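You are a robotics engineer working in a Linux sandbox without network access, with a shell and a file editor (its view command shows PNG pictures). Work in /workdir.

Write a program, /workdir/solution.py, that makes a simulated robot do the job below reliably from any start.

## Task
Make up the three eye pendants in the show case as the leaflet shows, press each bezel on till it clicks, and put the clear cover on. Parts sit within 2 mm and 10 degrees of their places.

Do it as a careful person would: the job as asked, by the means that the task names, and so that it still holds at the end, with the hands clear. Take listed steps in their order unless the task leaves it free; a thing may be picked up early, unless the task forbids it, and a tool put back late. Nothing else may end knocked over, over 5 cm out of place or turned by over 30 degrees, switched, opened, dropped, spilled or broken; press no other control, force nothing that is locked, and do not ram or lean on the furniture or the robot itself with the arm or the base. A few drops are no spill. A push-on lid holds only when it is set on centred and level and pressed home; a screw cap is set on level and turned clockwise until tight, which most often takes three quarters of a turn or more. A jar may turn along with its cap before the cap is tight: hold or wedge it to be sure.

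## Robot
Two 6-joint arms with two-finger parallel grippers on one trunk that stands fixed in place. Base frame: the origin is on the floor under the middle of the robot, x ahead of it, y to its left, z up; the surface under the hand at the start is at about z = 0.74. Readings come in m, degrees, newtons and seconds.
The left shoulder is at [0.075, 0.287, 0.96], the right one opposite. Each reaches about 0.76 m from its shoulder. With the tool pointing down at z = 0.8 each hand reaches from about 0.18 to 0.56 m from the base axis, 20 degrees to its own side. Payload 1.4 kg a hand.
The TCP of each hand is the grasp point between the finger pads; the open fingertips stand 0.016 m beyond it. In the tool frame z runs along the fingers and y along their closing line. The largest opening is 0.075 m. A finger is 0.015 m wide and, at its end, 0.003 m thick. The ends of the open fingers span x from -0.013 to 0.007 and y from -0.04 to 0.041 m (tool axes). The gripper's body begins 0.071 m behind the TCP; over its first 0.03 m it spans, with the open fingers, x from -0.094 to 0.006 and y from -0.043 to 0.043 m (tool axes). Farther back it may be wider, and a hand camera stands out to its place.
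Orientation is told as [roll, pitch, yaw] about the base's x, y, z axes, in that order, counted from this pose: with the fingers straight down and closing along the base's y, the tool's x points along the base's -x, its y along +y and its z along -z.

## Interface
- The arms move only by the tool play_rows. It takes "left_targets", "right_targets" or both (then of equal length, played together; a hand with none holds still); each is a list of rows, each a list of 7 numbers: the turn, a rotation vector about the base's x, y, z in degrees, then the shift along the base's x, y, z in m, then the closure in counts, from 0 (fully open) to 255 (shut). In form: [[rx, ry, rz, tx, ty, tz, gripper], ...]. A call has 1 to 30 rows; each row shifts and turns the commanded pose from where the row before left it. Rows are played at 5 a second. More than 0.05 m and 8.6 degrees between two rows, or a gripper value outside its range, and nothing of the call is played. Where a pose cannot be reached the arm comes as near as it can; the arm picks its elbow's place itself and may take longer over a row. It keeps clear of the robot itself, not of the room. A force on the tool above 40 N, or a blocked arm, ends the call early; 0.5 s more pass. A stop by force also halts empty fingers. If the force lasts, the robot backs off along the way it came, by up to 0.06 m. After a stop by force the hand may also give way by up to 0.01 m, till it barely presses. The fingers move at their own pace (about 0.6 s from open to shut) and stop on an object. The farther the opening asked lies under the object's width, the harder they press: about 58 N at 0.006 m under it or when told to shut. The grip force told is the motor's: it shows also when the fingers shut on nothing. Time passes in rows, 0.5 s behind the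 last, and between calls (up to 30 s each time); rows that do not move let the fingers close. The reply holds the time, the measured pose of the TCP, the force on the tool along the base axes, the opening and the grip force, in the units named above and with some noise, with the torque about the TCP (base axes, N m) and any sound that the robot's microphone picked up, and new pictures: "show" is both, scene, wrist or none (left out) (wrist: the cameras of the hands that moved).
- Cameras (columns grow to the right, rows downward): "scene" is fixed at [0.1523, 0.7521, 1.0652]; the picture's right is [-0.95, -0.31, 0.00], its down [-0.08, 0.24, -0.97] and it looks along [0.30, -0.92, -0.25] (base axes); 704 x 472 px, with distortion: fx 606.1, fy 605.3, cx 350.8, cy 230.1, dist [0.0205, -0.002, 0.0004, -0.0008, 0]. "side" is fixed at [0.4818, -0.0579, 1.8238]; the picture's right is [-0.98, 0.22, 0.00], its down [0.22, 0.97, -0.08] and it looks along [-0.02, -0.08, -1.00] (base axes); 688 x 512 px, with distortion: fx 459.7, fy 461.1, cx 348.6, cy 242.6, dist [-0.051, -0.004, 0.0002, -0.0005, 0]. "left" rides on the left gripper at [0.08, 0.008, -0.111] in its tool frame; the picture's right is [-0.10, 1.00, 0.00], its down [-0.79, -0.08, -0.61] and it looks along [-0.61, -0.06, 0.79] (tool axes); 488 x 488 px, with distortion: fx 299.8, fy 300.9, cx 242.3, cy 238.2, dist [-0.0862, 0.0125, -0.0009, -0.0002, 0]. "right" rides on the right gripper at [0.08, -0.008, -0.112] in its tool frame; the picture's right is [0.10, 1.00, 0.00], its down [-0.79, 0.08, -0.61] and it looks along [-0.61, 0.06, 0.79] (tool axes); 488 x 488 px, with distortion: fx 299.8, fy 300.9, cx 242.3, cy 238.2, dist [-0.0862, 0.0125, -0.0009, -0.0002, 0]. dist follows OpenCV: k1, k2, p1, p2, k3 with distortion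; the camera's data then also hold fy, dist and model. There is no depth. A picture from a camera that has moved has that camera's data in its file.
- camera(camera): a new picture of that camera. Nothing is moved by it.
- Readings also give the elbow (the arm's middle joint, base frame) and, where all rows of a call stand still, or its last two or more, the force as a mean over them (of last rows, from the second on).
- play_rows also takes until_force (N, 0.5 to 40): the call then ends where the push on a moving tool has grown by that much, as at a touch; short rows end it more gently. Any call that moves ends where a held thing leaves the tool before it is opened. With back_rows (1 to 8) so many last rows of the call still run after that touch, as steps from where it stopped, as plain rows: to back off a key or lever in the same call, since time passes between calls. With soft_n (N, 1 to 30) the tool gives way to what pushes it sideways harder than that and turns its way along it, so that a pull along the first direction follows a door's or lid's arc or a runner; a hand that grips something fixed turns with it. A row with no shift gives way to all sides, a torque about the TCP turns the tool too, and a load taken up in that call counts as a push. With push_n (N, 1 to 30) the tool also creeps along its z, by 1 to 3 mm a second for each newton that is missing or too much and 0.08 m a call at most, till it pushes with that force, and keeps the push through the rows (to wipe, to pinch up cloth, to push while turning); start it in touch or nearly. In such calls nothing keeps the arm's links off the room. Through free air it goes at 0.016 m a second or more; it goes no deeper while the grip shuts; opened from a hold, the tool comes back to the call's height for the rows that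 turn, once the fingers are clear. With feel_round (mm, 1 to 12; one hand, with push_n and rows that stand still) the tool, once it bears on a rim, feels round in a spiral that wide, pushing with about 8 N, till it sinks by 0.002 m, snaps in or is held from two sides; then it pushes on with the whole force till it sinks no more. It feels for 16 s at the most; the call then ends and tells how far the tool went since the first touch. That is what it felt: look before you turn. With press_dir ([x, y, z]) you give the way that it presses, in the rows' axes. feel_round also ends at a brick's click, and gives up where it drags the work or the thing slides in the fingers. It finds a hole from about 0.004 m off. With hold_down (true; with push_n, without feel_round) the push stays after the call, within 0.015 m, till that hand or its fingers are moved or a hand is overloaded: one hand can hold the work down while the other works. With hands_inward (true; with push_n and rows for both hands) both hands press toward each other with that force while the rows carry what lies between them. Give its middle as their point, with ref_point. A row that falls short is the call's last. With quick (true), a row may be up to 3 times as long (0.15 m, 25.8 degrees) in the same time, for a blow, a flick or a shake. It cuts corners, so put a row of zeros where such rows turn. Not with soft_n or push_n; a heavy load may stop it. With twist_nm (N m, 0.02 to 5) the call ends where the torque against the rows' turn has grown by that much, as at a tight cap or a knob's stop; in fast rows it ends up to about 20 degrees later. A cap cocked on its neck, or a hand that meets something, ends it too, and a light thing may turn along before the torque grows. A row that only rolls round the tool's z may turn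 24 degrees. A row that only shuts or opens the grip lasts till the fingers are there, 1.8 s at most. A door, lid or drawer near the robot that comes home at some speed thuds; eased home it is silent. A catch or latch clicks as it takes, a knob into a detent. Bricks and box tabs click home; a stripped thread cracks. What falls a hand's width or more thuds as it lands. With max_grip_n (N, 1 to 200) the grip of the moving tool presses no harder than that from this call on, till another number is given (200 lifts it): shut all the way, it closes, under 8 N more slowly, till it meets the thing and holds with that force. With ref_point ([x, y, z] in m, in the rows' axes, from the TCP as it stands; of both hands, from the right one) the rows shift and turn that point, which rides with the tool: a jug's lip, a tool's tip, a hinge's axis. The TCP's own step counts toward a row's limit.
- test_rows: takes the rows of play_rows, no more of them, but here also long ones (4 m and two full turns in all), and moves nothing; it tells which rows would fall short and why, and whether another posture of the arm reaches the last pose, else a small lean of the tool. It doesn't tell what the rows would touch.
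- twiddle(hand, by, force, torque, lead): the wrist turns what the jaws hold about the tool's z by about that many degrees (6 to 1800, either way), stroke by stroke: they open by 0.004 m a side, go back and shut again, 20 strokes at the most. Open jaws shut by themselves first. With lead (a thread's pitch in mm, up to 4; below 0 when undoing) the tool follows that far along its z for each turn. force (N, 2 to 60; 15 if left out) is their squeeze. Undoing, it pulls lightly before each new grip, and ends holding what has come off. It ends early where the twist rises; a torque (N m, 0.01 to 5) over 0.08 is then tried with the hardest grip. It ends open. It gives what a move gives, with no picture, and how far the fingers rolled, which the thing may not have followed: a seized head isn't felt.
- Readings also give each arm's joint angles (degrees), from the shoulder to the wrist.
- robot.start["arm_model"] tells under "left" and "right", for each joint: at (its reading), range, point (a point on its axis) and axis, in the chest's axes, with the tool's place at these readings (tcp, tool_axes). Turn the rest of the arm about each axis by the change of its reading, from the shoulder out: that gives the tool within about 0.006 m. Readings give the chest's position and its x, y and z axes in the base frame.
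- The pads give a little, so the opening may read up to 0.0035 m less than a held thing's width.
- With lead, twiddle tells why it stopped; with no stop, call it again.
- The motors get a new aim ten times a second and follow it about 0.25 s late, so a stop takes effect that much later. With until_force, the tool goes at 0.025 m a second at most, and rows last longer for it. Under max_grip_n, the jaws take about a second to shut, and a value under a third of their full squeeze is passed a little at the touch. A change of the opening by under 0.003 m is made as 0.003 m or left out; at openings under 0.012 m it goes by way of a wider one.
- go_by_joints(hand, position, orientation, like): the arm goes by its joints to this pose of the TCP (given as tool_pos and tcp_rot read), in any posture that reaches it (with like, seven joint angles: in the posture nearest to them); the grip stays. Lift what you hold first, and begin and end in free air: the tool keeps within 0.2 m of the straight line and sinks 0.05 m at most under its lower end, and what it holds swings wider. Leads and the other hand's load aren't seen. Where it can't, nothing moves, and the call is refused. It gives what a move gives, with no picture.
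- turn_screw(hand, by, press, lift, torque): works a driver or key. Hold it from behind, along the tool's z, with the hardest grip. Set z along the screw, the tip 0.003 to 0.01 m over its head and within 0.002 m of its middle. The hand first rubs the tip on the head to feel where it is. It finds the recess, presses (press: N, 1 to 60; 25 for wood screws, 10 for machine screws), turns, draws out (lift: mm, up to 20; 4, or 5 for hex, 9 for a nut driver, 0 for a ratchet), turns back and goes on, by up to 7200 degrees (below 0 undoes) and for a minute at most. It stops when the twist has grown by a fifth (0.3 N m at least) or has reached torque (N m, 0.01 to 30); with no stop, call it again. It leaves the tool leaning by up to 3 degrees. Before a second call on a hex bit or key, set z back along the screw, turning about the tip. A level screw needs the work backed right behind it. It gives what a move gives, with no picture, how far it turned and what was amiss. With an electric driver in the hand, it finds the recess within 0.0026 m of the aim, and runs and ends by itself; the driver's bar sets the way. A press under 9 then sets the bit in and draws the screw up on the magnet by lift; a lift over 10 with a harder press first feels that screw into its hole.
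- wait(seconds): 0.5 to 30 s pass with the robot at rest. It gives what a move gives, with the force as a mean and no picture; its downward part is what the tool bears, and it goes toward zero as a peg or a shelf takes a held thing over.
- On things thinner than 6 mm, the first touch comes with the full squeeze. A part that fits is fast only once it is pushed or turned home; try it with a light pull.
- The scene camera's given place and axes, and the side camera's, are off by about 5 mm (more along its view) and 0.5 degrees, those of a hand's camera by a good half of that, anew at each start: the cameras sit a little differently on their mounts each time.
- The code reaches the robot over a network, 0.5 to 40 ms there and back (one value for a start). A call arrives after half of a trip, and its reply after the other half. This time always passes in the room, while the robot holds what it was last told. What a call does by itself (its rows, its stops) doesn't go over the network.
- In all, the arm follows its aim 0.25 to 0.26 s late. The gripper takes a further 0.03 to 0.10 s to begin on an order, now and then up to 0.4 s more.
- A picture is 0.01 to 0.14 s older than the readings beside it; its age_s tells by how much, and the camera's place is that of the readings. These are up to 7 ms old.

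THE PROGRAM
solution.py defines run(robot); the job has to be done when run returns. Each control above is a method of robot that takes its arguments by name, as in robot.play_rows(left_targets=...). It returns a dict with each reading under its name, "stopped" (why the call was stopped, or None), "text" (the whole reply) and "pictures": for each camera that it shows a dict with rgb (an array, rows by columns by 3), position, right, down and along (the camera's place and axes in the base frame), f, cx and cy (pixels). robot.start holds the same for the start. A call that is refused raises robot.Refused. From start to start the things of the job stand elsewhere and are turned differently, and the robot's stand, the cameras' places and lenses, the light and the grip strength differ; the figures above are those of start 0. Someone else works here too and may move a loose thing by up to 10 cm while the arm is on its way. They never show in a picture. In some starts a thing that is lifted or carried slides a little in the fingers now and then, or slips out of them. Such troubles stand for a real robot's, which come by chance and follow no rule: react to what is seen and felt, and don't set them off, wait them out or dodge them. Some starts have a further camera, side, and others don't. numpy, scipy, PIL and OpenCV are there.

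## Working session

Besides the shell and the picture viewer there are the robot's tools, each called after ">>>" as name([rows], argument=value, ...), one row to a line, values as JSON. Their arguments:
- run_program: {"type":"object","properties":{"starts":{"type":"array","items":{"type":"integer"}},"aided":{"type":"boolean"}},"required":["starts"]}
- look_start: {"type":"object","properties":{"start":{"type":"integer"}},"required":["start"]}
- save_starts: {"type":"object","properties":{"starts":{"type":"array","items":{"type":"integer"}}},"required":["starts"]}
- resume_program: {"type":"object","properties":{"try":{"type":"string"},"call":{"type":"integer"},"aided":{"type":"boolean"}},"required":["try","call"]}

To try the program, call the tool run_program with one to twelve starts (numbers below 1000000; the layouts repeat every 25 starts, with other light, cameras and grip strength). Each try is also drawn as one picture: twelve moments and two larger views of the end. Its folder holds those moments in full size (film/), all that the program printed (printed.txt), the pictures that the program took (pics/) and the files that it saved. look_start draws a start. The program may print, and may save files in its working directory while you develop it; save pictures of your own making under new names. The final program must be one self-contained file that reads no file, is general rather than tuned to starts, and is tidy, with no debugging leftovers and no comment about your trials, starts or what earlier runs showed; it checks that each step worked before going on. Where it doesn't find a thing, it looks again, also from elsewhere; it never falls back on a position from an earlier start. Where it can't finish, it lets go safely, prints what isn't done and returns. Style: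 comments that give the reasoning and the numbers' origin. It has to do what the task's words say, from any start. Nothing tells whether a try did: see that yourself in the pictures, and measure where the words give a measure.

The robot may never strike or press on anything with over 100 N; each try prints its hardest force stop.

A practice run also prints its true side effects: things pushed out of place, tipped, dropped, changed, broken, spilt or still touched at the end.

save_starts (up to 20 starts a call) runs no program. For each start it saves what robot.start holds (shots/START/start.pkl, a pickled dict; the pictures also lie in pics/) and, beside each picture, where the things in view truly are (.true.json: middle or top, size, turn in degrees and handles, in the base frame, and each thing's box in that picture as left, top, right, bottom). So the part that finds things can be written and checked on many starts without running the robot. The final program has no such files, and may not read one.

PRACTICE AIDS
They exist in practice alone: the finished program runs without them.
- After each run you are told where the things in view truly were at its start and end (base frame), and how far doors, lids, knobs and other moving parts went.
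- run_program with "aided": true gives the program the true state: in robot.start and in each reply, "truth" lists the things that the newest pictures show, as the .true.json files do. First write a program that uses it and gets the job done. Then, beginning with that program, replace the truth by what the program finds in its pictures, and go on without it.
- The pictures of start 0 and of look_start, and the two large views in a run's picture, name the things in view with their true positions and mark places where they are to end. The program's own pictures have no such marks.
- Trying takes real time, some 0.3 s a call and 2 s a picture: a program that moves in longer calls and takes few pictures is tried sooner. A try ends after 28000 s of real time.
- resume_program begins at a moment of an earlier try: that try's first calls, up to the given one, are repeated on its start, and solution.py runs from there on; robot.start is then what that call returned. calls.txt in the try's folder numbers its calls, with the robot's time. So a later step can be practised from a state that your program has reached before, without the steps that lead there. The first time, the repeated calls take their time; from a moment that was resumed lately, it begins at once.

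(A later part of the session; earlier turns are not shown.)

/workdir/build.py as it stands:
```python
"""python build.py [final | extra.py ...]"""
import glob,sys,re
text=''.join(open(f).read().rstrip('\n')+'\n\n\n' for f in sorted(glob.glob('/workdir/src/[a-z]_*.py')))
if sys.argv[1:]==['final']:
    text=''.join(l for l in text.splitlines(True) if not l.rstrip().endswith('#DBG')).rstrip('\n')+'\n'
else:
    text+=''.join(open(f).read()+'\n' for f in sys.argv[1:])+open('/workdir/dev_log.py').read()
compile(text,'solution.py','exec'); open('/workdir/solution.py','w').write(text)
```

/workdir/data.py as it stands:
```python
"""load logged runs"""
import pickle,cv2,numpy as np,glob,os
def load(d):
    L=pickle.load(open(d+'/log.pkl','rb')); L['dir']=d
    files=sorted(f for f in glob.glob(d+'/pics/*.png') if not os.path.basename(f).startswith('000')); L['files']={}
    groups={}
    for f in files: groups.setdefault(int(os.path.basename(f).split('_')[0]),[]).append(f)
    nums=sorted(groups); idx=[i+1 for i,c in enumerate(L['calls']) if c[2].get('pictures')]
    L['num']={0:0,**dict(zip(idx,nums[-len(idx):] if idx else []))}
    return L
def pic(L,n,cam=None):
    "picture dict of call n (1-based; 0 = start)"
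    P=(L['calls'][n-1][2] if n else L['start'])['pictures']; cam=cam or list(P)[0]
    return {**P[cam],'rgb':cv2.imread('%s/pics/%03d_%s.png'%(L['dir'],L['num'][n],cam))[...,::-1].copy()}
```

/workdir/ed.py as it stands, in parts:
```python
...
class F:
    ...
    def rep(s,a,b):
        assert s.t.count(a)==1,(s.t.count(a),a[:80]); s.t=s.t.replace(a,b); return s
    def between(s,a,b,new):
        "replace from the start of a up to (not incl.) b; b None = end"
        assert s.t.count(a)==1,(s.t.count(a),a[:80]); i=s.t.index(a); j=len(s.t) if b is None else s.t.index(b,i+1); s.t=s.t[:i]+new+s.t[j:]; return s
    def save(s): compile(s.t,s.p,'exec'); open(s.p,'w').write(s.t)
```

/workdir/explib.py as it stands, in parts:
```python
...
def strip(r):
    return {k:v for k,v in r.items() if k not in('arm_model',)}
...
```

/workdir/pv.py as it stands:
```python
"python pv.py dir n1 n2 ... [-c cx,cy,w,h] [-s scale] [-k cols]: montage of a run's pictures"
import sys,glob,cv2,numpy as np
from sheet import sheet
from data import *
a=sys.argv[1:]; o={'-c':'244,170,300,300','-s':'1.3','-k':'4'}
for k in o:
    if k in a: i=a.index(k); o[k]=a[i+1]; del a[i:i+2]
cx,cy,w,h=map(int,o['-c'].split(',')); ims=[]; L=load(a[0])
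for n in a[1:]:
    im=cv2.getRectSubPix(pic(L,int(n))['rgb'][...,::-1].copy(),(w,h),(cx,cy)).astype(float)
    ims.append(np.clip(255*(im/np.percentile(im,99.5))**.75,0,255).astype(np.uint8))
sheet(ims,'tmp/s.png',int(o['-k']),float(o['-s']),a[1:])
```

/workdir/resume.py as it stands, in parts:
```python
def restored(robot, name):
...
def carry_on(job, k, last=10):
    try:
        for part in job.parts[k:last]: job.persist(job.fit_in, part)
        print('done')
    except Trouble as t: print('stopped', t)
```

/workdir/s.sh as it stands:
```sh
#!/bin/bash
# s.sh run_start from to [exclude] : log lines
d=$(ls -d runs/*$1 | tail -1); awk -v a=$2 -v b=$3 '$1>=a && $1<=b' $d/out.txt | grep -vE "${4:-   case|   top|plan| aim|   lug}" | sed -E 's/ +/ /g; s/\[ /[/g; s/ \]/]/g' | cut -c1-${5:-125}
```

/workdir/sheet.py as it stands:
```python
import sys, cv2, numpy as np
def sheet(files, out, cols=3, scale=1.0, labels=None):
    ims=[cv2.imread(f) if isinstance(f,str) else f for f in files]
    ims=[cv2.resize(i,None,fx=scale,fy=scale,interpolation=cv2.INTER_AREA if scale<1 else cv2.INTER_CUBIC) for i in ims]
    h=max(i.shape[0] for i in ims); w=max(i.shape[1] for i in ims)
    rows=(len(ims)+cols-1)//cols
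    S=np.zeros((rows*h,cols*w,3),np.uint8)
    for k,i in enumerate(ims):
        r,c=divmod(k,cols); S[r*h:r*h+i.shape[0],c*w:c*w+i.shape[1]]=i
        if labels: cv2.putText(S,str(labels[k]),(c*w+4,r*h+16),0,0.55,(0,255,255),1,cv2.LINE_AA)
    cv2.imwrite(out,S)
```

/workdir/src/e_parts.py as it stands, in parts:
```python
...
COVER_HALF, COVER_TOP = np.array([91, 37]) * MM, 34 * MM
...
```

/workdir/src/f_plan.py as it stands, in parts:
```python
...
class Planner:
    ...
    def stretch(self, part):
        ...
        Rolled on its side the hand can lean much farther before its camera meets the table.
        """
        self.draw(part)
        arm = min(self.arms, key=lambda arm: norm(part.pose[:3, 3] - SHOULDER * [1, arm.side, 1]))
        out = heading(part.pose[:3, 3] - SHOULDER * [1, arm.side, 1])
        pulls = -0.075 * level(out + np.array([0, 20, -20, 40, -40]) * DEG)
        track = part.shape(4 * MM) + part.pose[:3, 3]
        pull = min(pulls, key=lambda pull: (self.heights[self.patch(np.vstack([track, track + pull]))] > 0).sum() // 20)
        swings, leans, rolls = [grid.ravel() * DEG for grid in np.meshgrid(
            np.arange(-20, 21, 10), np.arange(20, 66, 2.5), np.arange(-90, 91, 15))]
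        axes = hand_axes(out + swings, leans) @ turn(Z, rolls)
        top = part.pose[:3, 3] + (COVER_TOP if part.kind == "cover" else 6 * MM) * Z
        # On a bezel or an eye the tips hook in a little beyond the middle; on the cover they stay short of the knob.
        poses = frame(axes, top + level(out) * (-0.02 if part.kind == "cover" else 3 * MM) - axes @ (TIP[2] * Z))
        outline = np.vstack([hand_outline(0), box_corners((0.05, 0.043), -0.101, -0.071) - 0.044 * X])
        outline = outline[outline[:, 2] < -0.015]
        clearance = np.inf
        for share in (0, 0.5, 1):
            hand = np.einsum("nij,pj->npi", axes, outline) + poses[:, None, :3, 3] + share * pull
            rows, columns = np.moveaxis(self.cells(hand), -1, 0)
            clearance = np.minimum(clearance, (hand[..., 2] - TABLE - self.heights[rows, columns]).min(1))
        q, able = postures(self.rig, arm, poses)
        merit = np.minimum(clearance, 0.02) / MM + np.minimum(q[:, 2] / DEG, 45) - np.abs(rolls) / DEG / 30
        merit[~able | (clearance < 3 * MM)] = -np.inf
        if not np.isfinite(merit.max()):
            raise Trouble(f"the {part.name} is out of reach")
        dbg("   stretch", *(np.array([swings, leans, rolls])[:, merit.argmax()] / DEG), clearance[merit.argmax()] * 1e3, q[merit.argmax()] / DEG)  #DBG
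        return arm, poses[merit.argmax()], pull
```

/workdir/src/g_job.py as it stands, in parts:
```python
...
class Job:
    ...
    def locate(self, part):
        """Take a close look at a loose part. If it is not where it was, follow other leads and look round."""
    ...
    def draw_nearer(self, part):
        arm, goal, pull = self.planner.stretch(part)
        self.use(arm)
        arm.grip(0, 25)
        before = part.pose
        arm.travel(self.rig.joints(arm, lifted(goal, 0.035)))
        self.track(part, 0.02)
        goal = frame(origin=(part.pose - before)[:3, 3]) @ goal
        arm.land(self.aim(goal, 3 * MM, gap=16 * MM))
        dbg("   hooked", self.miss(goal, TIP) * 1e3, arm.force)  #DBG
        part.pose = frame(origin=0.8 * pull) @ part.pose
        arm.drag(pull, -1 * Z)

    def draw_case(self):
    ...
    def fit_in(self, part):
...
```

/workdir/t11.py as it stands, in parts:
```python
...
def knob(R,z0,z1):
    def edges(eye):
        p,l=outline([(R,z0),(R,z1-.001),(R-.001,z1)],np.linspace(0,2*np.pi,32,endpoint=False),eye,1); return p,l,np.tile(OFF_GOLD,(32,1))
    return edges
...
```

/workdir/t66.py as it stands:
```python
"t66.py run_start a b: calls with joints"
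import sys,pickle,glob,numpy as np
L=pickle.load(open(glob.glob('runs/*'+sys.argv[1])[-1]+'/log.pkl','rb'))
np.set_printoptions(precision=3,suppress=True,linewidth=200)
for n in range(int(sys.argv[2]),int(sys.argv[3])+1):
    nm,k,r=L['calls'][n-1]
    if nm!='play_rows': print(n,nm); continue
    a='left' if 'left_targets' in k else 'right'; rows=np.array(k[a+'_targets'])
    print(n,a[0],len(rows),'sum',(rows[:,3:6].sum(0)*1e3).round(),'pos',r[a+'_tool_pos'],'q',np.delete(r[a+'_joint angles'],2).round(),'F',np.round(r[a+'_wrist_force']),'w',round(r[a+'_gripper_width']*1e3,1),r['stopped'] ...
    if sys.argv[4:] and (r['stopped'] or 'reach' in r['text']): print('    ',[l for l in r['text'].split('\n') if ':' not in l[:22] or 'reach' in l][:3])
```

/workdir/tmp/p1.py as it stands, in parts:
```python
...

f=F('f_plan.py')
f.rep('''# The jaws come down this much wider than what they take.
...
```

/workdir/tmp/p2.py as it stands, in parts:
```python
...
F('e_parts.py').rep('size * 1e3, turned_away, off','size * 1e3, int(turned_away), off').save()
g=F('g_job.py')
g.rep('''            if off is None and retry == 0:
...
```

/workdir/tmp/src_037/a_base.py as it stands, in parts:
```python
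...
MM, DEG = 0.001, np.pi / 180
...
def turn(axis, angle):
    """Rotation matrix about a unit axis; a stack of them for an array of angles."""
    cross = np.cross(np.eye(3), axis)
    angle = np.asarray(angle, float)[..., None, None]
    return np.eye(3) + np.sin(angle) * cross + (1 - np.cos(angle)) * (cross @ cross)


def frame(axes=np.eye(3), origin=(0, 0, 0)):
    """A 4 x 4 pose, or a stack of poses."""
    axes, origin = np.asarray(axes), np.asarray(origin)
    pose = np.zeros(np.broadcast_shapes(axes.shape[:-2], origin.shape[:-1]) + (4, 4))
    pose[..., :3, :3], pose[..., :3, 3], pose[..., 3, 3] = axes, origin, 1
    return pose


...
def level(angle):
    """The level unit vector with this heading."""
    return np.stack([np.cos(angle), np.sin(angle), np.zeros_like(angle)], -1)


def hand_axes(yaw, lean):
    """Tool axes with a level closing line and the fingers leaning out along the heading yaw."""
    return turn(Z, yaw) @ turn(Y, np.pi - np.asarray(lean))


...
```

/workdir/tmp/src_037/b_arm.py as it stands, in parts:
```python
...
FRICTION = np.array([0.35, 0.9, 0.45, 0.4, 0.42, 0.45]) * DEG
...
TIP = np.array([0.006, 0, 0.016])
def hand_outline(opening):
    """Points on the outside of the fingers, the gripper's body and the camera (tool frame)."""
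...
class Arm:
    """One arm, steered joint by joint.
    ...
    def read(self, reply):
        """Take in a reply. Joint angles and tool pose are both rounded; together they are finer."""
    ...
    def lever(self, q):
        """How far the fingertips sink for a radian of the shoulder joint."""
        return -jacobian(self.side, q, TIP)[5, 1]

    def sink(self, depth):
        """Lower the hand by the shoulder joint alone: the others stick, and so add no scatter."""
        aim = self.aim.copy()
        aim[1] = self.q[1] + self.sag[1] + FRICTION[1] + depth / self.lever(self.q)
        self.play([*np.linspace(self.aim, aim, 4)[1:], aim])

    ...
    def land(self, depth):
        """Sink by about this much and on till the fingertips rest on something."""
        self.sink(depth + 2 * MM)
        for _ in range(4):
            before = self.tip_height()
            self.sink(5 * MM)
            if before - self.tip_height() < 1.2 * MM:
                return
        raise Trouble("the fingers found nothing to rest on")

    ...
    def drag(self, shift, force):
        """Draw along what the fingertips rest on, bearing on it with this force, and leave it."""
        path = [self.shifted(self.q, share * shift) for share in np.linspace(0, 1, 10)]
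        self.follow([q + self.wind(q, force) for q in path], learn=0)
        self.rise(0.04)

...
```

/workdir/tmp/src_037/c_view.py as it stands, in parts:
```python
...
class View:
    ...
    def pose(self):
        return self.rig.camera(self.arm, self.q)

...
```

View /workdir/tmp/s.png

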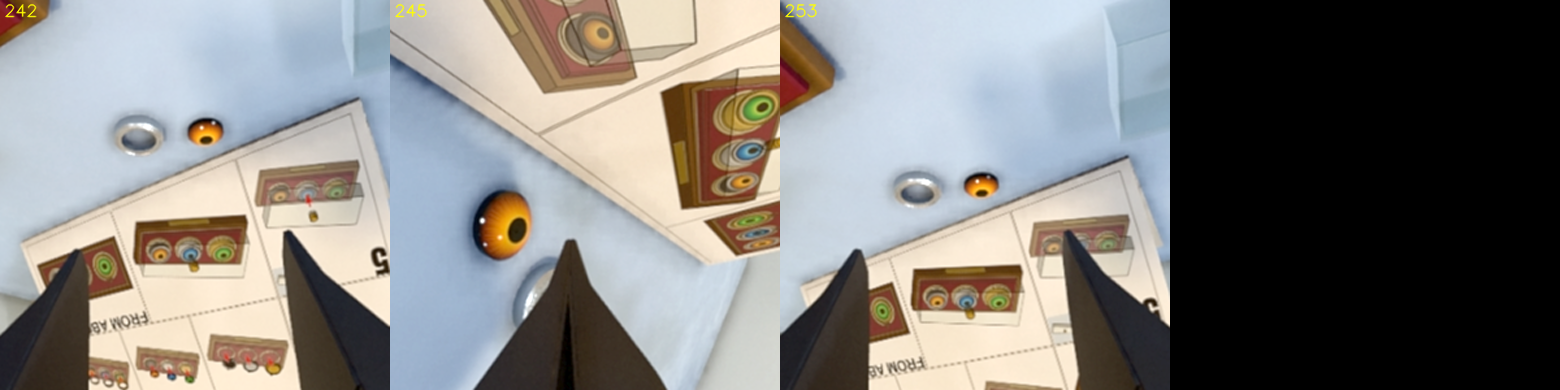

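```bash
cd /workdir && cat snap.py; cat resume.py; sed -n 236,243p runs/039_start213/calls.txt | cut -c1-120
```

```text
"snap.py run_start n: replay the logged program till the step that begins at call n; save its state to tmp/state.pkl (use: build.py resume.py)"
import sys,glob,pickle,os,numpy as np
from data import *
d=glob.glob('/workdir/runs/*'+sys.argv[1])[-1]; n=int(sys.argv[2]); L=load(d)
src=open(d+'/solution.py').read().split('# ---- development only')[0]
class Done(BaseException): pass
class R:
    class Refused(Exception): pass
    start={**L['start'],'pictures':{c:pic(L,0,c) for c in('left','right')}}; k=0
    def __getattr__(s,name):
        def call(**kw):
            nm,_,r=L['calls'][R.k]; R.k+=1; assert nm==name,(R.k,nm,name)
            return {**r,'pictures':{c:pic(L,R.k,c) for c in r.get('pictures',{})}}
        return call
G={}
def dbg(*a,**k):
    if R.k>=n and a and a[0] in('fit_in','lay_flat'): raise Done(a)
G['dbg']=dbg; exec(compile(src,'old','exec'),G); jobs=[]
init=G['Job'].__init__
def keep(s,r): jobs.append(s); init(s,r)
G['Job'].__init__=keep
try: G['run'](R())
except Done as e: step=e.args[0]
j=jobs[0]; plain=lambda o:{k:v for k,v in vars(o).items() if isinstance(v,(np.ndarray,np.generic,int,float,bool,list,str,type(None))) and k not in('arms','parts','failures')}
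S=dict(job=plain(j),arm=j.arm.name,arms=[plain(a) for a in j.arms],rig=plain(j.rig),mounts=[j.rig.mounts[a] for a in j.arms],parts=[plain(p) for p in j.parts],planner=plain(j.planner),step=step)
pickle.dump(S,open('/workdir/tmp/state_%s_%d.pkl'%(sys.argv[1],R.k),'wb')); print('resume at call',R.k,step)
def restored(robot, name):
    import pickle
    S = pickle.load(open('/workdir/tmp/state_%s.pkl' % name, 'rb'))
    robot.start.setdefault('pictures', {})
    for c in ('left', 'right'):
        robot.start['pictures'].setdefault(c, dict(right=X, down=Y, along=Z, position=X))
    job = Job(robot)
    vars(job).update(S['job']); vars(job.rig).update(S['rig']); vars(job.planner).update(S['planner'])
    for a, s, m in zip(job.arms, S['arms'], S['mounts']):
        vars(a).update(s); job.rig.mounts[a] = m
    for p, s in zip(job.parts, S['parts']): vars(p).update(s)
    job.arm = job.arms[S['arm'] == 'right']
    return job, [p.name for p in job.parts].index(S['step'][1])
def carry_on(job, k, last=10):
    try:
        for part in job.parts[k:last]: job.persist(job.fit_in, part)
        print('done')
    except Trouble as t: print('stopped', t)
236 368.6 s play_rows
237 369.7 s play_rows
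238 371.4 s play_rows
239 371.4 s camera
240 372.5 s play_rows
241 373.8 s play_rows
242 373.8 s camera
243 379.0 s play_rows
```

```bash
cd /workdir && python - <<'E'
from ed import F
F('f_plan.py').between('''        swings, leans, rolls = [grid.ravel() * DEG for grid in np.meshgrid(''','''        outline = np.vstack([hand_outline(0)''','''        # The tips hook into a back or a bezel, and as far behind an eye's smooth dome as they get; on the
        # cover they stay short of the knob.
        beyond = np.array({"cover": [-20], "eye": [6, 9, 12]}.get(part.kind, [3])) * MM
        swings, leans, rolls, beyond = [grid.ravel() for grid in np.meshgrid(
            np.arange(-20, 21, 10) * DEG, np.arange(20, 66, 2.5) * DEG, np.arange(-90, 91, 15) * DEG, beyond)]
        axes = hand_axes(out + swings, leans) @ turn(Z, rolls)
        top = part.pose[:3, 3] + (COVER_TOP if part.kind == "cover" else 6 * MM) * Z
        poses = frame(axes, top + np.outer(beyond, level(out)) - axes @ (TIP[2] * Z))
''').rep('''        merit = np.minimum(clearance, 0.02) / MM + np.minimum(q[:, 2] / DEG, 45) - np.abs(rolls) / DEG / 30
''','''        merit = ((np.minimum(clearance, 0.02) + 3 * beyond) / MM + np.minimum(q[:, 2] / DEG, 45)
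                 - np.abs(rolls) / DEG / 30)
''').rep('''clearance[merit.argmax()] * 1e3, q[merit''','''clearance[merit.argmax()] * 1e3, beyond[merit.argmax()] * 1e3, q[merit''').save()
E
sed -n '/def stretch/,$p' src/f_plan.py; python snap.py 039_start213 236
cat > e16.py <<'E'
def run(robot):
    job, k = restored(robot, '039_start213_236')
    carry_on(job, k, 6)
E
python build.py resume.py e16.py
```

```text
    def stretch(self, part):
        """For a part beyond every grip: (arm, tool pose, pull) to draw it nearer with the shut fingers.

        Rolled on its side the hand can lean much farther before its camera meets the table.
        """
        self.draw(part)
        arm = min(self.arms, key=lambda arm: norm(part.pose[:3, 3] - SHOULDER * [1, arm.side, 1]))
        out = heading(part.pose[:3, 3] - SHOULDER * [1, arm.side, 1])
        pulls = -0.075 * level(out + np.array([0, 20, -20, 40, -40]) * DEG)
        track = part.shape(4 * MM) + part.pose[:3, 3]
        pull = min(pulls, key=lambda pull: (self.heights[self.patch(np.vstack([track, track + pull]))] > 0).sum() // 20)
        # The tips hook into a back or a bezel, and as far behind an eye's smooth dome as they get; on the
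        # cover they stay short of the knob.
        beyond = np.array({"cover": [-20], "eye": [6, 9, 12]}.get(part.kind, [3])) * MM
        swings, leans, rolls, beyond = [grid.ravel() for grid in np.meshgrid(
            np.arange(-20, 21, 10) * DEG, np.arange(20, 66, 2.5) * DEG, np.arange(-90, 91, 15) * DEG, beyond)]
        axes = hand_axes(out + swings, leans) @ turn(Z, rolls)
        top = part.pose[:3, 3] + (COVER_TOP if part.kind == "cover" else 6 * MM) * Z
        poses = frame(axes, top + np.outer(beyond, level(out)) - axes @ (TIP[2] * Z))
        outline = np.vstack([hand_outline(0), box_corners((0.05, 0.043), -0.101, -0.071) - 0.044 * X])
        outline = outline[outline[:, 2] < -0.015]
        clearance = np.inf
        for share in (0, 0.5, 1):
            hand = np.einsum("nij,pj->npi", axes, outline) + poses[:, None, :3, 3] + share * pull
            rows, columns = np.moveaxis(self.cells(hand), -1, 0)
            clearance = np.minimum(clearance, (hand[..., 2] - TABLE - self.heights[rows, columns]).min(1))
        q, able = postures(self.rig, arm, poses)
        merit = ((np.minimum(clearance, 0.02) + 3 * beyond) / MM + np.minimum(q[:, 2] / DEG, 45)
                 - np.abs(rolls) / DEG / 30)
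        merit[~able | (clearance < 3 * MM)] = -np.inf
        if not np.isfinite(merit.max()):
            raise Trouble(f"the {part.name} is out of reach")
        dbg("   stretch", *(np.array([swings, leans, rolls])[:, merit.argmax()] / DEG), clearance[merit.argmax()] * 1e3, beyond[merit.argmax()] * 1e3, q[merit.argmax()] / DEG)  #DBG
        return arm, poses[merit.argmax()], pull
resume at call 236 ('fit_in', 'orange eye')
```

>>> resume_program(try="039_start213", call=236, aided=true)

```text
start 213: the program ran to its end; ended at 495 s after 69 calls; force stops 0; side effects: none; picture: runs/040_start213/film.png
truly, at the start (base frame, m): show case middle [0.471, -0.042, 0.755], turned 178.0 degrees; locket back middle [0.629, -0.209, 0.744], turned -42.0 degrees; locket eye middle [0.424, 0.118, 0.746], turned 63.0 degrees; locket back middle [0.419, -0.331, 0.744], turned -77.0 degrees; locket eye middle [0.507, 0.07, 0.746], turned -136.0 degrees; locket back middle [0.626, 0.09, 0.744], turned -127.0 degrees; locket eye middle [0.629, 0.015, 0.746], turned 102.0 degrees; case cover middle [0.657, 0.231, 0.766], turned 83.0 degrees; snap bezel middle [0.448, -0.251, 0.745], turned 180.0 degrees; snap bezel middle [0.69, -0.028, 0.745], turned -1.0 degrees; snap bezel middle [0.383, -0.157, 0.745], turned -32.0 degrees; drying board middle [0.51, 0.235, 0.747], turned -90.0 degrees
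truly, at the end (base frame, m): show case middle [0.472, -0.042, 0.755], turned 178.0 degrees; locket back middle [0.527, -0.045, 0.77], turned 176.0 degrees; locket eye middle [0.528, -0.04, 0.778], turned 43.0 degrees; locket back middle [0.472, -0.044, 0.77], turned 179.0 degrees; locket eye middle [0.472, -0.039, 0.778], turned -145.0 degrees; locket back middle [0.416, -0.042, 0.77], turned 178.0 degrees; locket eye middle [0.416, -0.038, 0.778], turned 73.0 degrees; case cover middle [0.657, 0.231, 0.766], turned 83.0 degrees; snap bezel middle [0.448, -0.251, 0.745], turned 180.0 degrees; snap bezel middle [0.69, -0.028, 0.745], turned -1.0 degrees; snap bezel middle [0.383, -0.157, 0.745], turned -32.0 degrees; drying board middle [0.51, 0.235, 0.747], turned -90.0 degrees; leaflet middle [0.855, -0.059, 0.873], turned -84.0 degrees
done
```

```bash
cd /workdir && grep -v "aim\|case\|perch" runs/040_start213/out.txt | cut -c1-130 | head -40; grep -h "stretch" runs/0{28,29,32,36,37,38,39}_*/out.txt | wc -l; for r in 028_start110 036_start135 037_start160 038_start210; do grep "stretch\|examine black bezel" runs/$r/out.txt | cut -c1-75 | awk '{printf "%s | ", $0} END {print ""}' | sed 's/examine black bezel//g; s/  */ /g' | cut -c1-700; done
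```

```text
0 fit_in orange eye
3    examine orange eye 0.93 1 [723.08  21.19 743.19] 0.0
6    examine orange eye 0.88 1 [725.32  21.51 742.06] 0.0
6    stretch -10.0 55.0 90.0 16.02 12.0 [-24.4   84.31  40.61   2.52   7.16  94.04]
9    track 1.0 1 [ 0.13 -1.41 -2.74]
12    hooked [1.81 1.16 2.76] [-2.6  0.6  1.6]
14 fit_in orange eye
17    examine orange eye 0.89 1 [702.68  32.58 743.29] 0.0
17    stretch -20.0 47.5 90.0 23.44 12.0 [-22.09  77.92  47.06  11.6   15.32 103.42]
20    track 1.0 1 [ 2.35  0.33 -3.18]
23    hooked [-0.19 -2.54  2.31] [-0.2 -0.3  0.3]
25 fit_in orange eye
28    examine orange eye 0.92 1 [687.89  36.73 739.19] 0.0
28    stretch -20.0 42.5 90.0 22.41 12.0 [-22.63  76.26  47.65  17.54  13.79 104.36]
31    track 1.0 1 [-0.37  4.29  1.46]
34    hooked [ 0.47 -1.98  1.78] [-2.1  0.8  1.5]
36 fit_in orange eye
39    examine orange eye 0.93 1 [666.56  46.72 743.93] 0.0
39    plan 8.09 pick 5.84
39   move orange eye left 340.0 45.0 320.0 None 
42    track 0.93 1 [ 2.52  1.41 -3.54]
47    track 0.93 1 [-0.67 -1.02 -1.19]
47    straddle [-4.78 -0.02  0.  ] -0.78 -1.58 [-1.7  0.8  3.1]
54    track 0.9 1 [-3.3   0.98  0.62]
54    straddle [ 0.55 -0.26  0.  ] -0.68 -1.64 [-1.8  0.7  2.4]
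55    gripped 29.0 20.9
57    in hand 0.81 1 [-0.41 -0.77  0.    0.14 -0.11  0.29] 29.0
59    still 0.81 0.0 0.24 29.0
62    landed [ 0.97 -0.09  0.91] [-0.7  1.3  1.4]
69    top 0.94
69    top 1.0
69    off 0.81 0 [-0.23 -0.15  0.53] [-0.15 -0.59  0.07  0.02] [-0.04 -0.6   0.75  0.11]
69   check orange eye 0.45 [-0.23 -0.15  0.  ]
69 cpu 6.76
41
337 stretch -20.0 42.5 90.0 17.31 [ 20.56 75.77 49.05 14.01 15.82 10 | 391 0.92 1 [ 788.14 -315.42 732.89] 0.0 | 391 stretch -10.0 57.5 90.0 6.59 [-2.08 84.32 44.21 -6.16 9.48 92.3 ] | 402 0.9 1 [ 772.49 -312.39 732.71] -0.0 | 402 stretch -20.0 50.0 90.0 11.28 [ 0.45 81.02 44.21 6.28 18.13 10 | 414 0.88 1 [ 747.4 -314.2 733.31] 0.0 | 414 stretch -20.0 42.5 90.0 16.53 [ -0.31 76.34 48.01 14.54 15.87 10 | 426 0.93 1 [ 693.49 -315.01 733.02] -0.0 | 
345 stretch -20.0 42.5 90.0 17.19 [ 20.59 75.8 49. 14.09 15.82 10 | 424 0.88 1 [ 785.76 -310. 732.77] -0.0 | 424 stretch -20.0 57.5 90.0 6.47 [ 1. 83.57 45.5 -5.07 20.12 99.52] | 436 0.86 1 [ 765.16 -311.41 732.93] 0.0 | 436 stretch -20.0 47.5 90.0 13.08 [ 0.2 79.85 44.63 9.6 17.36 10 | 447 0.88 1 [ 722.34 -313.97 734.28] -0.0 | 525 0.89 1 [373.43 -39.25 737.65] -0.0 | 533 0.86 1 [373.47 -40.37 738.45] -0.0 | 
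353 stretch -20.0 42.5 90.0 16.87 [ 20.63 76.82 46.96 15.37 16.01 10 | 421 0.86 1 [ 793.11 -312.66 731.83] -0.0 | 421 stretch -10.0 60.0 90.0 3.87 [-1.91 85.6 44. -9.49 9.87 92.27] | 434 0.89 1 [ 758.92 -308.24 731.74] 0.0 | 434 stretch -20.0 45.0 90.0 13.44 [ 0.27 78.66 45.33 12.72 16.78 10 | 446 0.89 1 [ 694.89 -308.41 733.63] -0.0 | 
315 stretch -20.0 42.5 90.0 18.27 [ 20.5 76.01 48.34 14.59 15.87 10 | 371 0.88 1 [ 791.48 -313.27 732.62] 0.0 | 371 stretch -10.0 60.0 90.0 4.67 [ -1.95 84.97 45.22 -10.27 9.75 92 | 382 0.88 1 [ 755.82 -309.69 732.44] 0.0 | 382 stretch -20.0 45.0 90.0 14.14 [ 0.16 77.54 47.55 11.43 16.66 10 | 394 0.93 1 [ 698.63 -310.82 731.97] 0.0 | 467 0.88 1 [375.95 -39.26 737.84] -0.0 | 475 0.89 1 [376.7 -39.63 737.19] -0.0 | 
```

```bash
cd /workdir && cat > e16.py <<'E'
def run(robot):
    job, k = restored(robot, '039_start213_236')
    old = Arm.drag
    Arm.drag = lambda s, shift, force: old(s, shift, 2.5 * force)
    for _ in range(2): job.fit_in(job.parts[k])
    job.locate(job.parts[k])
E
python build.py resume.py e16.py
```

```text
(no output)
```

>>> resume_program(try="039_start213", call=236, aided=true)

```text
start 213: the program ran to its end; ended at 427 s after 40 calls; force stops 0; side effects: none; picture: runs/041_start213/film.png
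truly, at the start (base frame, m): show case middle [0.471, -0.042, 0.755], turned 178.0 degrees; locket back middle [0.629, -0.209, 0.744], turned -42.0 degrees; locket eye middle [0.424, 0.118, 0.746], turned 63.0 degrees; locket back middle [0.419, -0.331, 0.744], turned -77.0 degrees; locket eye middle [0.507, 0.07, 0.746], turned -136.0 degrees; locket back middle [0.626, 0.09, 0.744], turned -127.0 degrees; locket eye middle [0.629, 0.015, 0.746], turned 102.0 degrees; case cover middle [0.657, 0.231, 0.766], turned 83.0 degrees; snap bezel middle [0.448, -0.251, 0.745], turned 180.0 degrees; snap bezel middle [0.69, -0.028, 0.745], turned -1.0 degrees; snap bezel middle [0.383, -0.157, 0.745], turned -32.0 degrees; drying board middle [0.51, 0.235, 0.747], turned -90.0 degrees
truly, at the end (base frame, m): show case middle [0.472, -0.042, 0.755], turned 178.0 degrees; locket back middle [0.527, -0.045, 0.77], turned 176.0 degrees; locket eye middle [0.528, -0.04, 0.778], turned 43.0 degrees; locket back middle [0.472, -0.044, 0.77], turned 179.0 degrees; locket eye middle [0.472, -0.039, 0.778], turned -145.0 degrees; locket back middle [0.415, -0.042, 0.77], turned 178.0 degrees; locket eye middle [0.665, 0.045, 0.746], turned 100.0 degrees; case cover middle [0.657, 0.231, 0.766], turned 83.0 degrees; snap bezel middle [0.448, -0.251, 0.745], turned 180.0 degrees; snap bezel middle [0.69, -0.028, 0.745], turned -1.0 degrees; snap bezel middle [0.383, -0.157, 0.745], turned -32.0 degrees; drying board middle [0.51, 0.235, 0.747], turned -90.0 degrees; leaflet middle [0.855, -0.059, 0.873], turned -84.0 degrees; clay horn middle [0.616, 0.48, 0.76], turned -90.0 degrees; clay horn middle [0.674, 0.48, 0.76], turned -90.0 degrees; clay horn middle [0.558, 0.48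, 0.76], turned -90.0 degrees
CRASH  down round the {part.name}")
<run_path>.Trouble: the fingers do not come down round the orange eye
```

```bash
cd /workdir && grep -v "aim\|case\|perch" runs/041_start213/out.txt | cut -c1-130 | head -20
```

```text
3    examine orange eye 0.93 1 [724.36  20.8  742.29] 0.0
6    examine orange eye 0.88 1 [725.37  22.95 741.76] 0.0
6    stretch -10.0 55.0 90.0 15.72 12.0 [-24.29  84.13  41.07   2.24   7.15  94.04]
9    track 1.0 1 [ 0.94 -0.56 -1.6 ]
12    hooked [ 0.75 -0.52  1.84] [-2.4  1.1  2.2]
17    examine orange eye 0.9 1 [673.51  47.53 744.22] 0.0
17    plan 8.87 pick 6.61
17   move orange eye left 340.0 45.0 320.0 None 
20    track 0.93 1 [ 0.46 -2.44 -3.65]
24    track 0.88 1 [-1.23 -0.36 -0.83]
24    straddle [11.41 -0.52  0.  ] 2.37 2.1 [-0.5  0.4  0.9]
30    track 0.54 1 [-5.39  2.1   1.01]
30    straddle [13.96 -0.58  0.  ] 1.85 4.96 [ 0.4 -0.5 -0.6]
35    track 0.6 1 [ 0.42  0.04 -0.48]
35    straddle [ 9.12 -0.79  0.  ] 2.02 6.5 [-1.1  0.   0.6]
40    track 0.69 1 [ 8.15 -2.66 -2.27]
40    straddle [-4.17 -0.67  0.  ] 1.11 5.35 [-0.3  0.4  0.3]
40 CRASH Traceback (most recent call last):
  File "solution.py", line 2175, in run
    try: _run(ROBOT)
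```

```bash
cd /workdir && python t66.py 041_start213 19 40 | cut -c1-130; python pv.py runs/041_start213 $((236+24)) $((236+30)) $((236+35)) 2>&1 | tail -1; ls runs/041_start213/pics | tail -3
```

```text
19 l 8 sum [ 88. -22. -93.] pos [0.6603, 0.0494, 0.7984] q [23. 70. 44. 22. 92.  3.] F [ 0. -1.  0.] w 44.5  
20 camera
21 l 6 sum [  4.  -4. -31.] pos [0.6626, 0.0474, 0.765] q [23. 74. 44. 18. 92.  3.] F [ 3. -1.  0.] w 44.5  
22 l 4 sum [ -7.   3. -24.] pos [0.6597, 0.0489, 0.7535] q [23. 75. 45. 17. 92.  3.] F [-1.  0.  0.] w 44.5  
23 l 4 sum [ 0. -0.  1.] pos [0.6597, 0.0491, 0.7535] q [23. 75. 45. 17. 92.  3.] F [-0.  0.  1.] w 44.5  
24 camera
25 l 5 sum [ 3. -1. 29.] pos [0.6584, 0.0502, 0.7662] q [23. 73. 45. 19. 91.  3.] F [ 6. -2. -1.] w 44.5  
26 l 6 sum [-6.  2. -2.] pos [0.6526, 0.0529, 0.7648] q [23. 70. 52. 14. 92.  3.] F [ 0. -0.  0.] w 44.5  
27 l 4 sum [ -7.   3. -24.] pos [0.6502, 0.0532, 0.759] q [23. 70. 53. 13. 92.  3.] F [-1. -0. -0.] w 44.5  
28 l 4 sum [ 1. -1.  5.] pos [0.6493, 0.0533, 0.7566] q [23. 71. 53. 13. 92.  3.] F [-2.  1.  1.] w 44.5  
29 l 4 sum [-1.  0. -3.] pos [0.6491, 0.0537, 0.7562] q [23. 71. 53. 13. 92.  3.] F [ 0. -0. -1.] w 44.5  
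30 camera
31 l 5 sum [ 4. -1. 32.] pos [0.6494, 0.0541, 0.7727] q [23. 69. 53. 15. 92.  3.] F [-1.  1.  0.] w 44.5  
32 l 6 sum [-9.  4. -4.] pos [0.6406, 0.0579, 0.771] q [23. 65. 61.  9. 92.  3.] F [ 1. -1. -0.] w 44.5  
33 l 4 sum [ -8.   3. -26.] pos [0.6365, 0.0591, 0.7583] q [23. 66. 61.  9. 92.  3.] F [-3.  1.  0.] w 44.5  
34 l 4 sum [-0.  0. -0.] pos [0.6365, 0.0591, 0.7575] q [23. 66. 61.  9. 92.  3.] F [-1.  0.  1.] w 44.5  
35 camera
36 l 5 sum [ 4. -2. 31.] pos [0.636, 0.0592, 0.7763] q [23. 64. 61. 12. 92.  3.] F [1. 1. 1.] w 44.5  
37 l 6 sum [-4.  2. -5.] pos [0.6316, 0.0608, 0.7696] q [23. 63. 66.  7. 92.  3.] F [-1. -1.  1.] w 44.5  
38 l 4 sum [ -8.   3. -25.] pos [0.627, 0.0623, 0.7574] q [23. 64. 66.  7. 92.  3.] F [ 1.  0. -0.] w 44.5  
39 l 4 sum [-1.  0. -2.] pos [0.6272, 0.0634, 0.7563] q [23. 64. 66.  7. 92.  3.] F [-0.  0.  0.] w 44.5  
40 camera
IndexError: list index out of range
311_left.png
316_left.json
316_left.png
```

```bash
cd /workdir && cat > t91.py <<'E'
"landings: force and miss by reach"
import glob,pickle,sys,numpy as np
R=[]
for d in sorted(sum([glob.glob('runs/'+r+'*') for r in sys.argv[1].split(',')],[])):
    N=pickle.load(open(d+'/log.pkl','rb'))['notes']; cur=None; at=None
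    for n,a,k in N:
        if 'at' in k: at=k['at']
        if not a: continue
        if a[0]=='  move':
            side=1 if a[2]=='left' else -1
            cur=None if a[7] else (np.hypot(*(at[:2,3]-[.06,.3*side])),a[4])
        elif a[0]=='   straddle' and cur: R.append((*cur,a[1][0],a[2],a[3],a[4][2]))
R=np.array(R)
for lo,hi in ((0,.35),(.35,.45),(.45,.52),(.52,.58),(.58,.63),(.63,.8)):
    x=R[(R[:,0]>=lo)&(R[:,0]<hi)]; w=x[:,5]<1.3
    print(lo,hi,len(x),'Fz',np.percentile(x[:,5],[5,25,50,95]).round(1),'weak',w.sum(),'miss>3 weak %.2f firm %.2f'%((abs(x[w,2])>3).mean() if w.any() else 0,(abs(x[~w,2])>3).mean()),'above weak %.1f firm %.1f'%(x[w,3].mean() if w.any() else 0,x[~w,3].mean()))
E
python t91.py 036,037,038,039
```

```text
0 0.35 105 Fz [ 4.2  5.3  6.6 11.3] weak 0 miss>3 weak 0.00 firm 0.13 above weak 0.0 firm -0.2
0.35 0.45 156 Fz [2.4 3.4 4.  6.4] weak 1 miss>3 weak 0.00 firm 0.12 above weak -0.7 firm -0.2
0.45 0.52 199 Fz [1.9 2.7 3.2 4.8] weak 2 miss>3 weak 0.00 firm 0.14 above weak -0.0 firm -0.1
0.52 0.58 134 Fz [1.4 2.1 2.9 4.4] weak 5 miss>3 weak 0.40 firm 0.19 above weak 0.7 firm 0.1
0.58 0.63 68 Fz [0.9 1.7 2.4 4.1] weak 12 miss>3 weak 0.42 firm 0.12 above weak 0.7 firm 0.1
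0.63 0.8 28 Fz [0.8 1.5 2.5 3.6] weak 5 miss>3 weak 0.20 firm 0.09 above weak 0.3 firm 0.3
```

```bash
cd /workdir && python - <<'E'
from ed import F
F('b_arm.py').rep('''            self.sink(5 * MM)
            if before''','''            self.sink(max(5 * MM, FRICTION[1] * self.lever(self.q)))    # a smaller turn may stick
            if before''').save()
F('g_job.py').rep('''        arm.drag(pull, -1 * Z)
''','''        # With under 2 N the fingers ride up over an eye's dome.
        arm.drag(pull, (-2.5 if part.kind == "eye" else -1) * Z)
''').save()
E
cat > e16.py <<'E'
def run(robot):
    job, k = restored(robot, '039_start213_236')
    carry_on(job, k, 6)
E
python build.py resume.py e16.py
```

```text
(no output)
```

>>> resume_program(try="039_start213", call=236, aided=true)

```text
start 213: the program ran to its end; ended at 502 s after 83 calls; force stops 0; side effects: none; picture: runs/042_start213/film.png
truly, at the start (base frame, m): show case middle [0.471, -0.042, 0.755], turned 178.0 degrees; locket back middle [0.629, -0.209, 0.744], turned -42.0 degrees; locket eye middle [0.424, 0.118, 0.746], turned 63.0 degrees; locket back middle [0.419, -0.331, 0.744], turned -77.0 degrees; locket eye middle [0.507, 0.07, 0.746], turned -136.0 degrees; locket back middle [0.626, 0.09, 0.744], turned -127.0 degrees; locket eye middle [0.629, 0.015, 0.746], turned 102.0 degrees; case cover middle [0.657, 0.231, 0.766], turned 83.0 degrees; snap bezel middle [0.448, -0.251, 0.745], turned 180.0 degrees; snap bezel middle [0.69, -0.028, 0.745], turned -1.0 degrees; snap bezel middle [0.383, -0.157, 0.745], turned -32.0 degrees; drying board middle [0.51, 0.235, 0.747], turned -90.0 degrees
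truly, at the end (base frame, m): show case middle [0.472, -0.042, 0.755], turned 178.0 degrees; locket back middle [0.527, -0.045, 0.77], turned 176.0 degrees; locket eye middle [0.528, -0.04, 0.778], turned 43.0 degrees; locket back middle [0.472, -0.044, 0.77], turned 179.0 degrees; locket eye middle [0.472, -0.039, 0.778], turned -145.0 degrees; locket back middle [0.416, -0.042, 0.77], turned 178.0 degrees; locket eye middle [0.416, -0.038, 0.778], turned 69.0 degrees; case cover middle [0.657, 0.231, 0.766], turned 83.0 degrees; snap bezel middle [0.448, -0.251, 0.745], turned 180.0 degrees; snap bezel middle [0.69, -0.028, 0.745], turned -1.0 degrees; snap bezel middle [0.383, -0.157, 0.745], turned -32.0 degrees; drying board middle [0.51, 0.235, 0.747], turned -90.0 degrees; clay horn middle [0.5, 0.48, 0.76], turned -90.0 degrees; clay horn middle [0.558, 0.48, 0.76], turned -90.0 degrees; dragon eye middle [0.5, 0.605, 0.75], turned -65.0 degrees; clay horn middle [0.616, 0.48, 0.76], turned -90.0 degrees
done
```

```bash
cd /workdir && grep -v "aim\|case\|perch\|top" runs/042_start213/out.txt | cut -c1-130 | head -24; ./s.sh 039_start212 60 135 | grep -i "black\|lug\|off\|TROUB" | cut -c1-140 | tail -8;  grep -B3 "check black back" runs/039_start212/out.txt | cut -c1-140
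```

```text
0 fit_in orange eye
3    examine orange eye 0.94 1 [725.88  20.95 741.07] 0.0
6    examine orange eye 0.89 1 [725.92  22.47 741.79] 0.0
6    stretch -10.0 55.0 90.0 15.75 12.0 [-24.31  84.43  40.4    2.6    7.16  94.04]
9    track 0.97 1 [-0.43 -1.93 -1.76]
13    hooked [2.31 0.58 1.64] [-1.9  1.9  2.5]
15 fit_in orange eye
18    examine orange eye 0.94 1 [670.33  47.1  740.22] 0.0
18    plan 8.32 pick 6.07
18   move orange eye left 340.0 45.0 320.0 None 
21    track 0.93 1 [-2.51  1.38  0.17]
27    track 0.89 1 [-0.23 -2.17 -1.63]
27    straddle [-1.79  2.52  0.  ] -0.19 -1.43 [-3.8  1.8  3.7]
28    gripped 29.0 25.8
30    in hand 0.87 1 [-0.06 -0.93  0.    0.06 -0.35  0.42] 29.0
32    still 0.7 0.46 0.24 28.8
35    landed [ 3.48 -2.58  1.96] [-0.3  0.9  2.2]
39    landed [ 1.49 -1.    1.9 ] [-0.2  0.6  2.4]
43    landed [ 1.06 -1.39  1.48] [-1.6  1.5  3.2]
47    landed [ 1.47 -1.33  1.65] [-0.9  1.5  2.4]
47 TROUBLE the orange eye does not come down in its place
54 fit_in orange eye
57    examine orange eye 0.97 1 [339.66 -42.09 742.21] 0.0
57    plan 0.06 pick 0.03
78 TROUBLE the right arm was stopped: stopped in row 7 (right hand): the held thing left the tool; the commanded pose is now 
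114 off 0.61 0 [-0.55 -0.44 0.85] [-0.47 -0.8 -0.18 0.24] [0.49 -0.12 0.04 0.5]
175    case 0.77 123 surprise 0.57 [-0.08 -0.11 -0.05  0.11  0.62  0.44]
175    lug 0.77 0.77
175    off 0.32 0 [0.14 0.06 0.18] [0.3  0.04 0.25 0.24] [1.04 0.02 0.48 0.88]
175   check black back 0.17 [0.14 0.06 0.  ]
```

```bash
cd /workdir && python build.py && cp -r src tmp/src_042 && cat > judge.py <<'E'
"judge.py: paste-free check is impossible (truth only in the reply); prints last line per start"
import glob,sys
for d in sorted(glob.glob('runs/'+sys.argv[1]+'_*')): print(d[5:],open(d+'/printed.txt').read().strip()[-150:])
E
```

```text
(no output)
```

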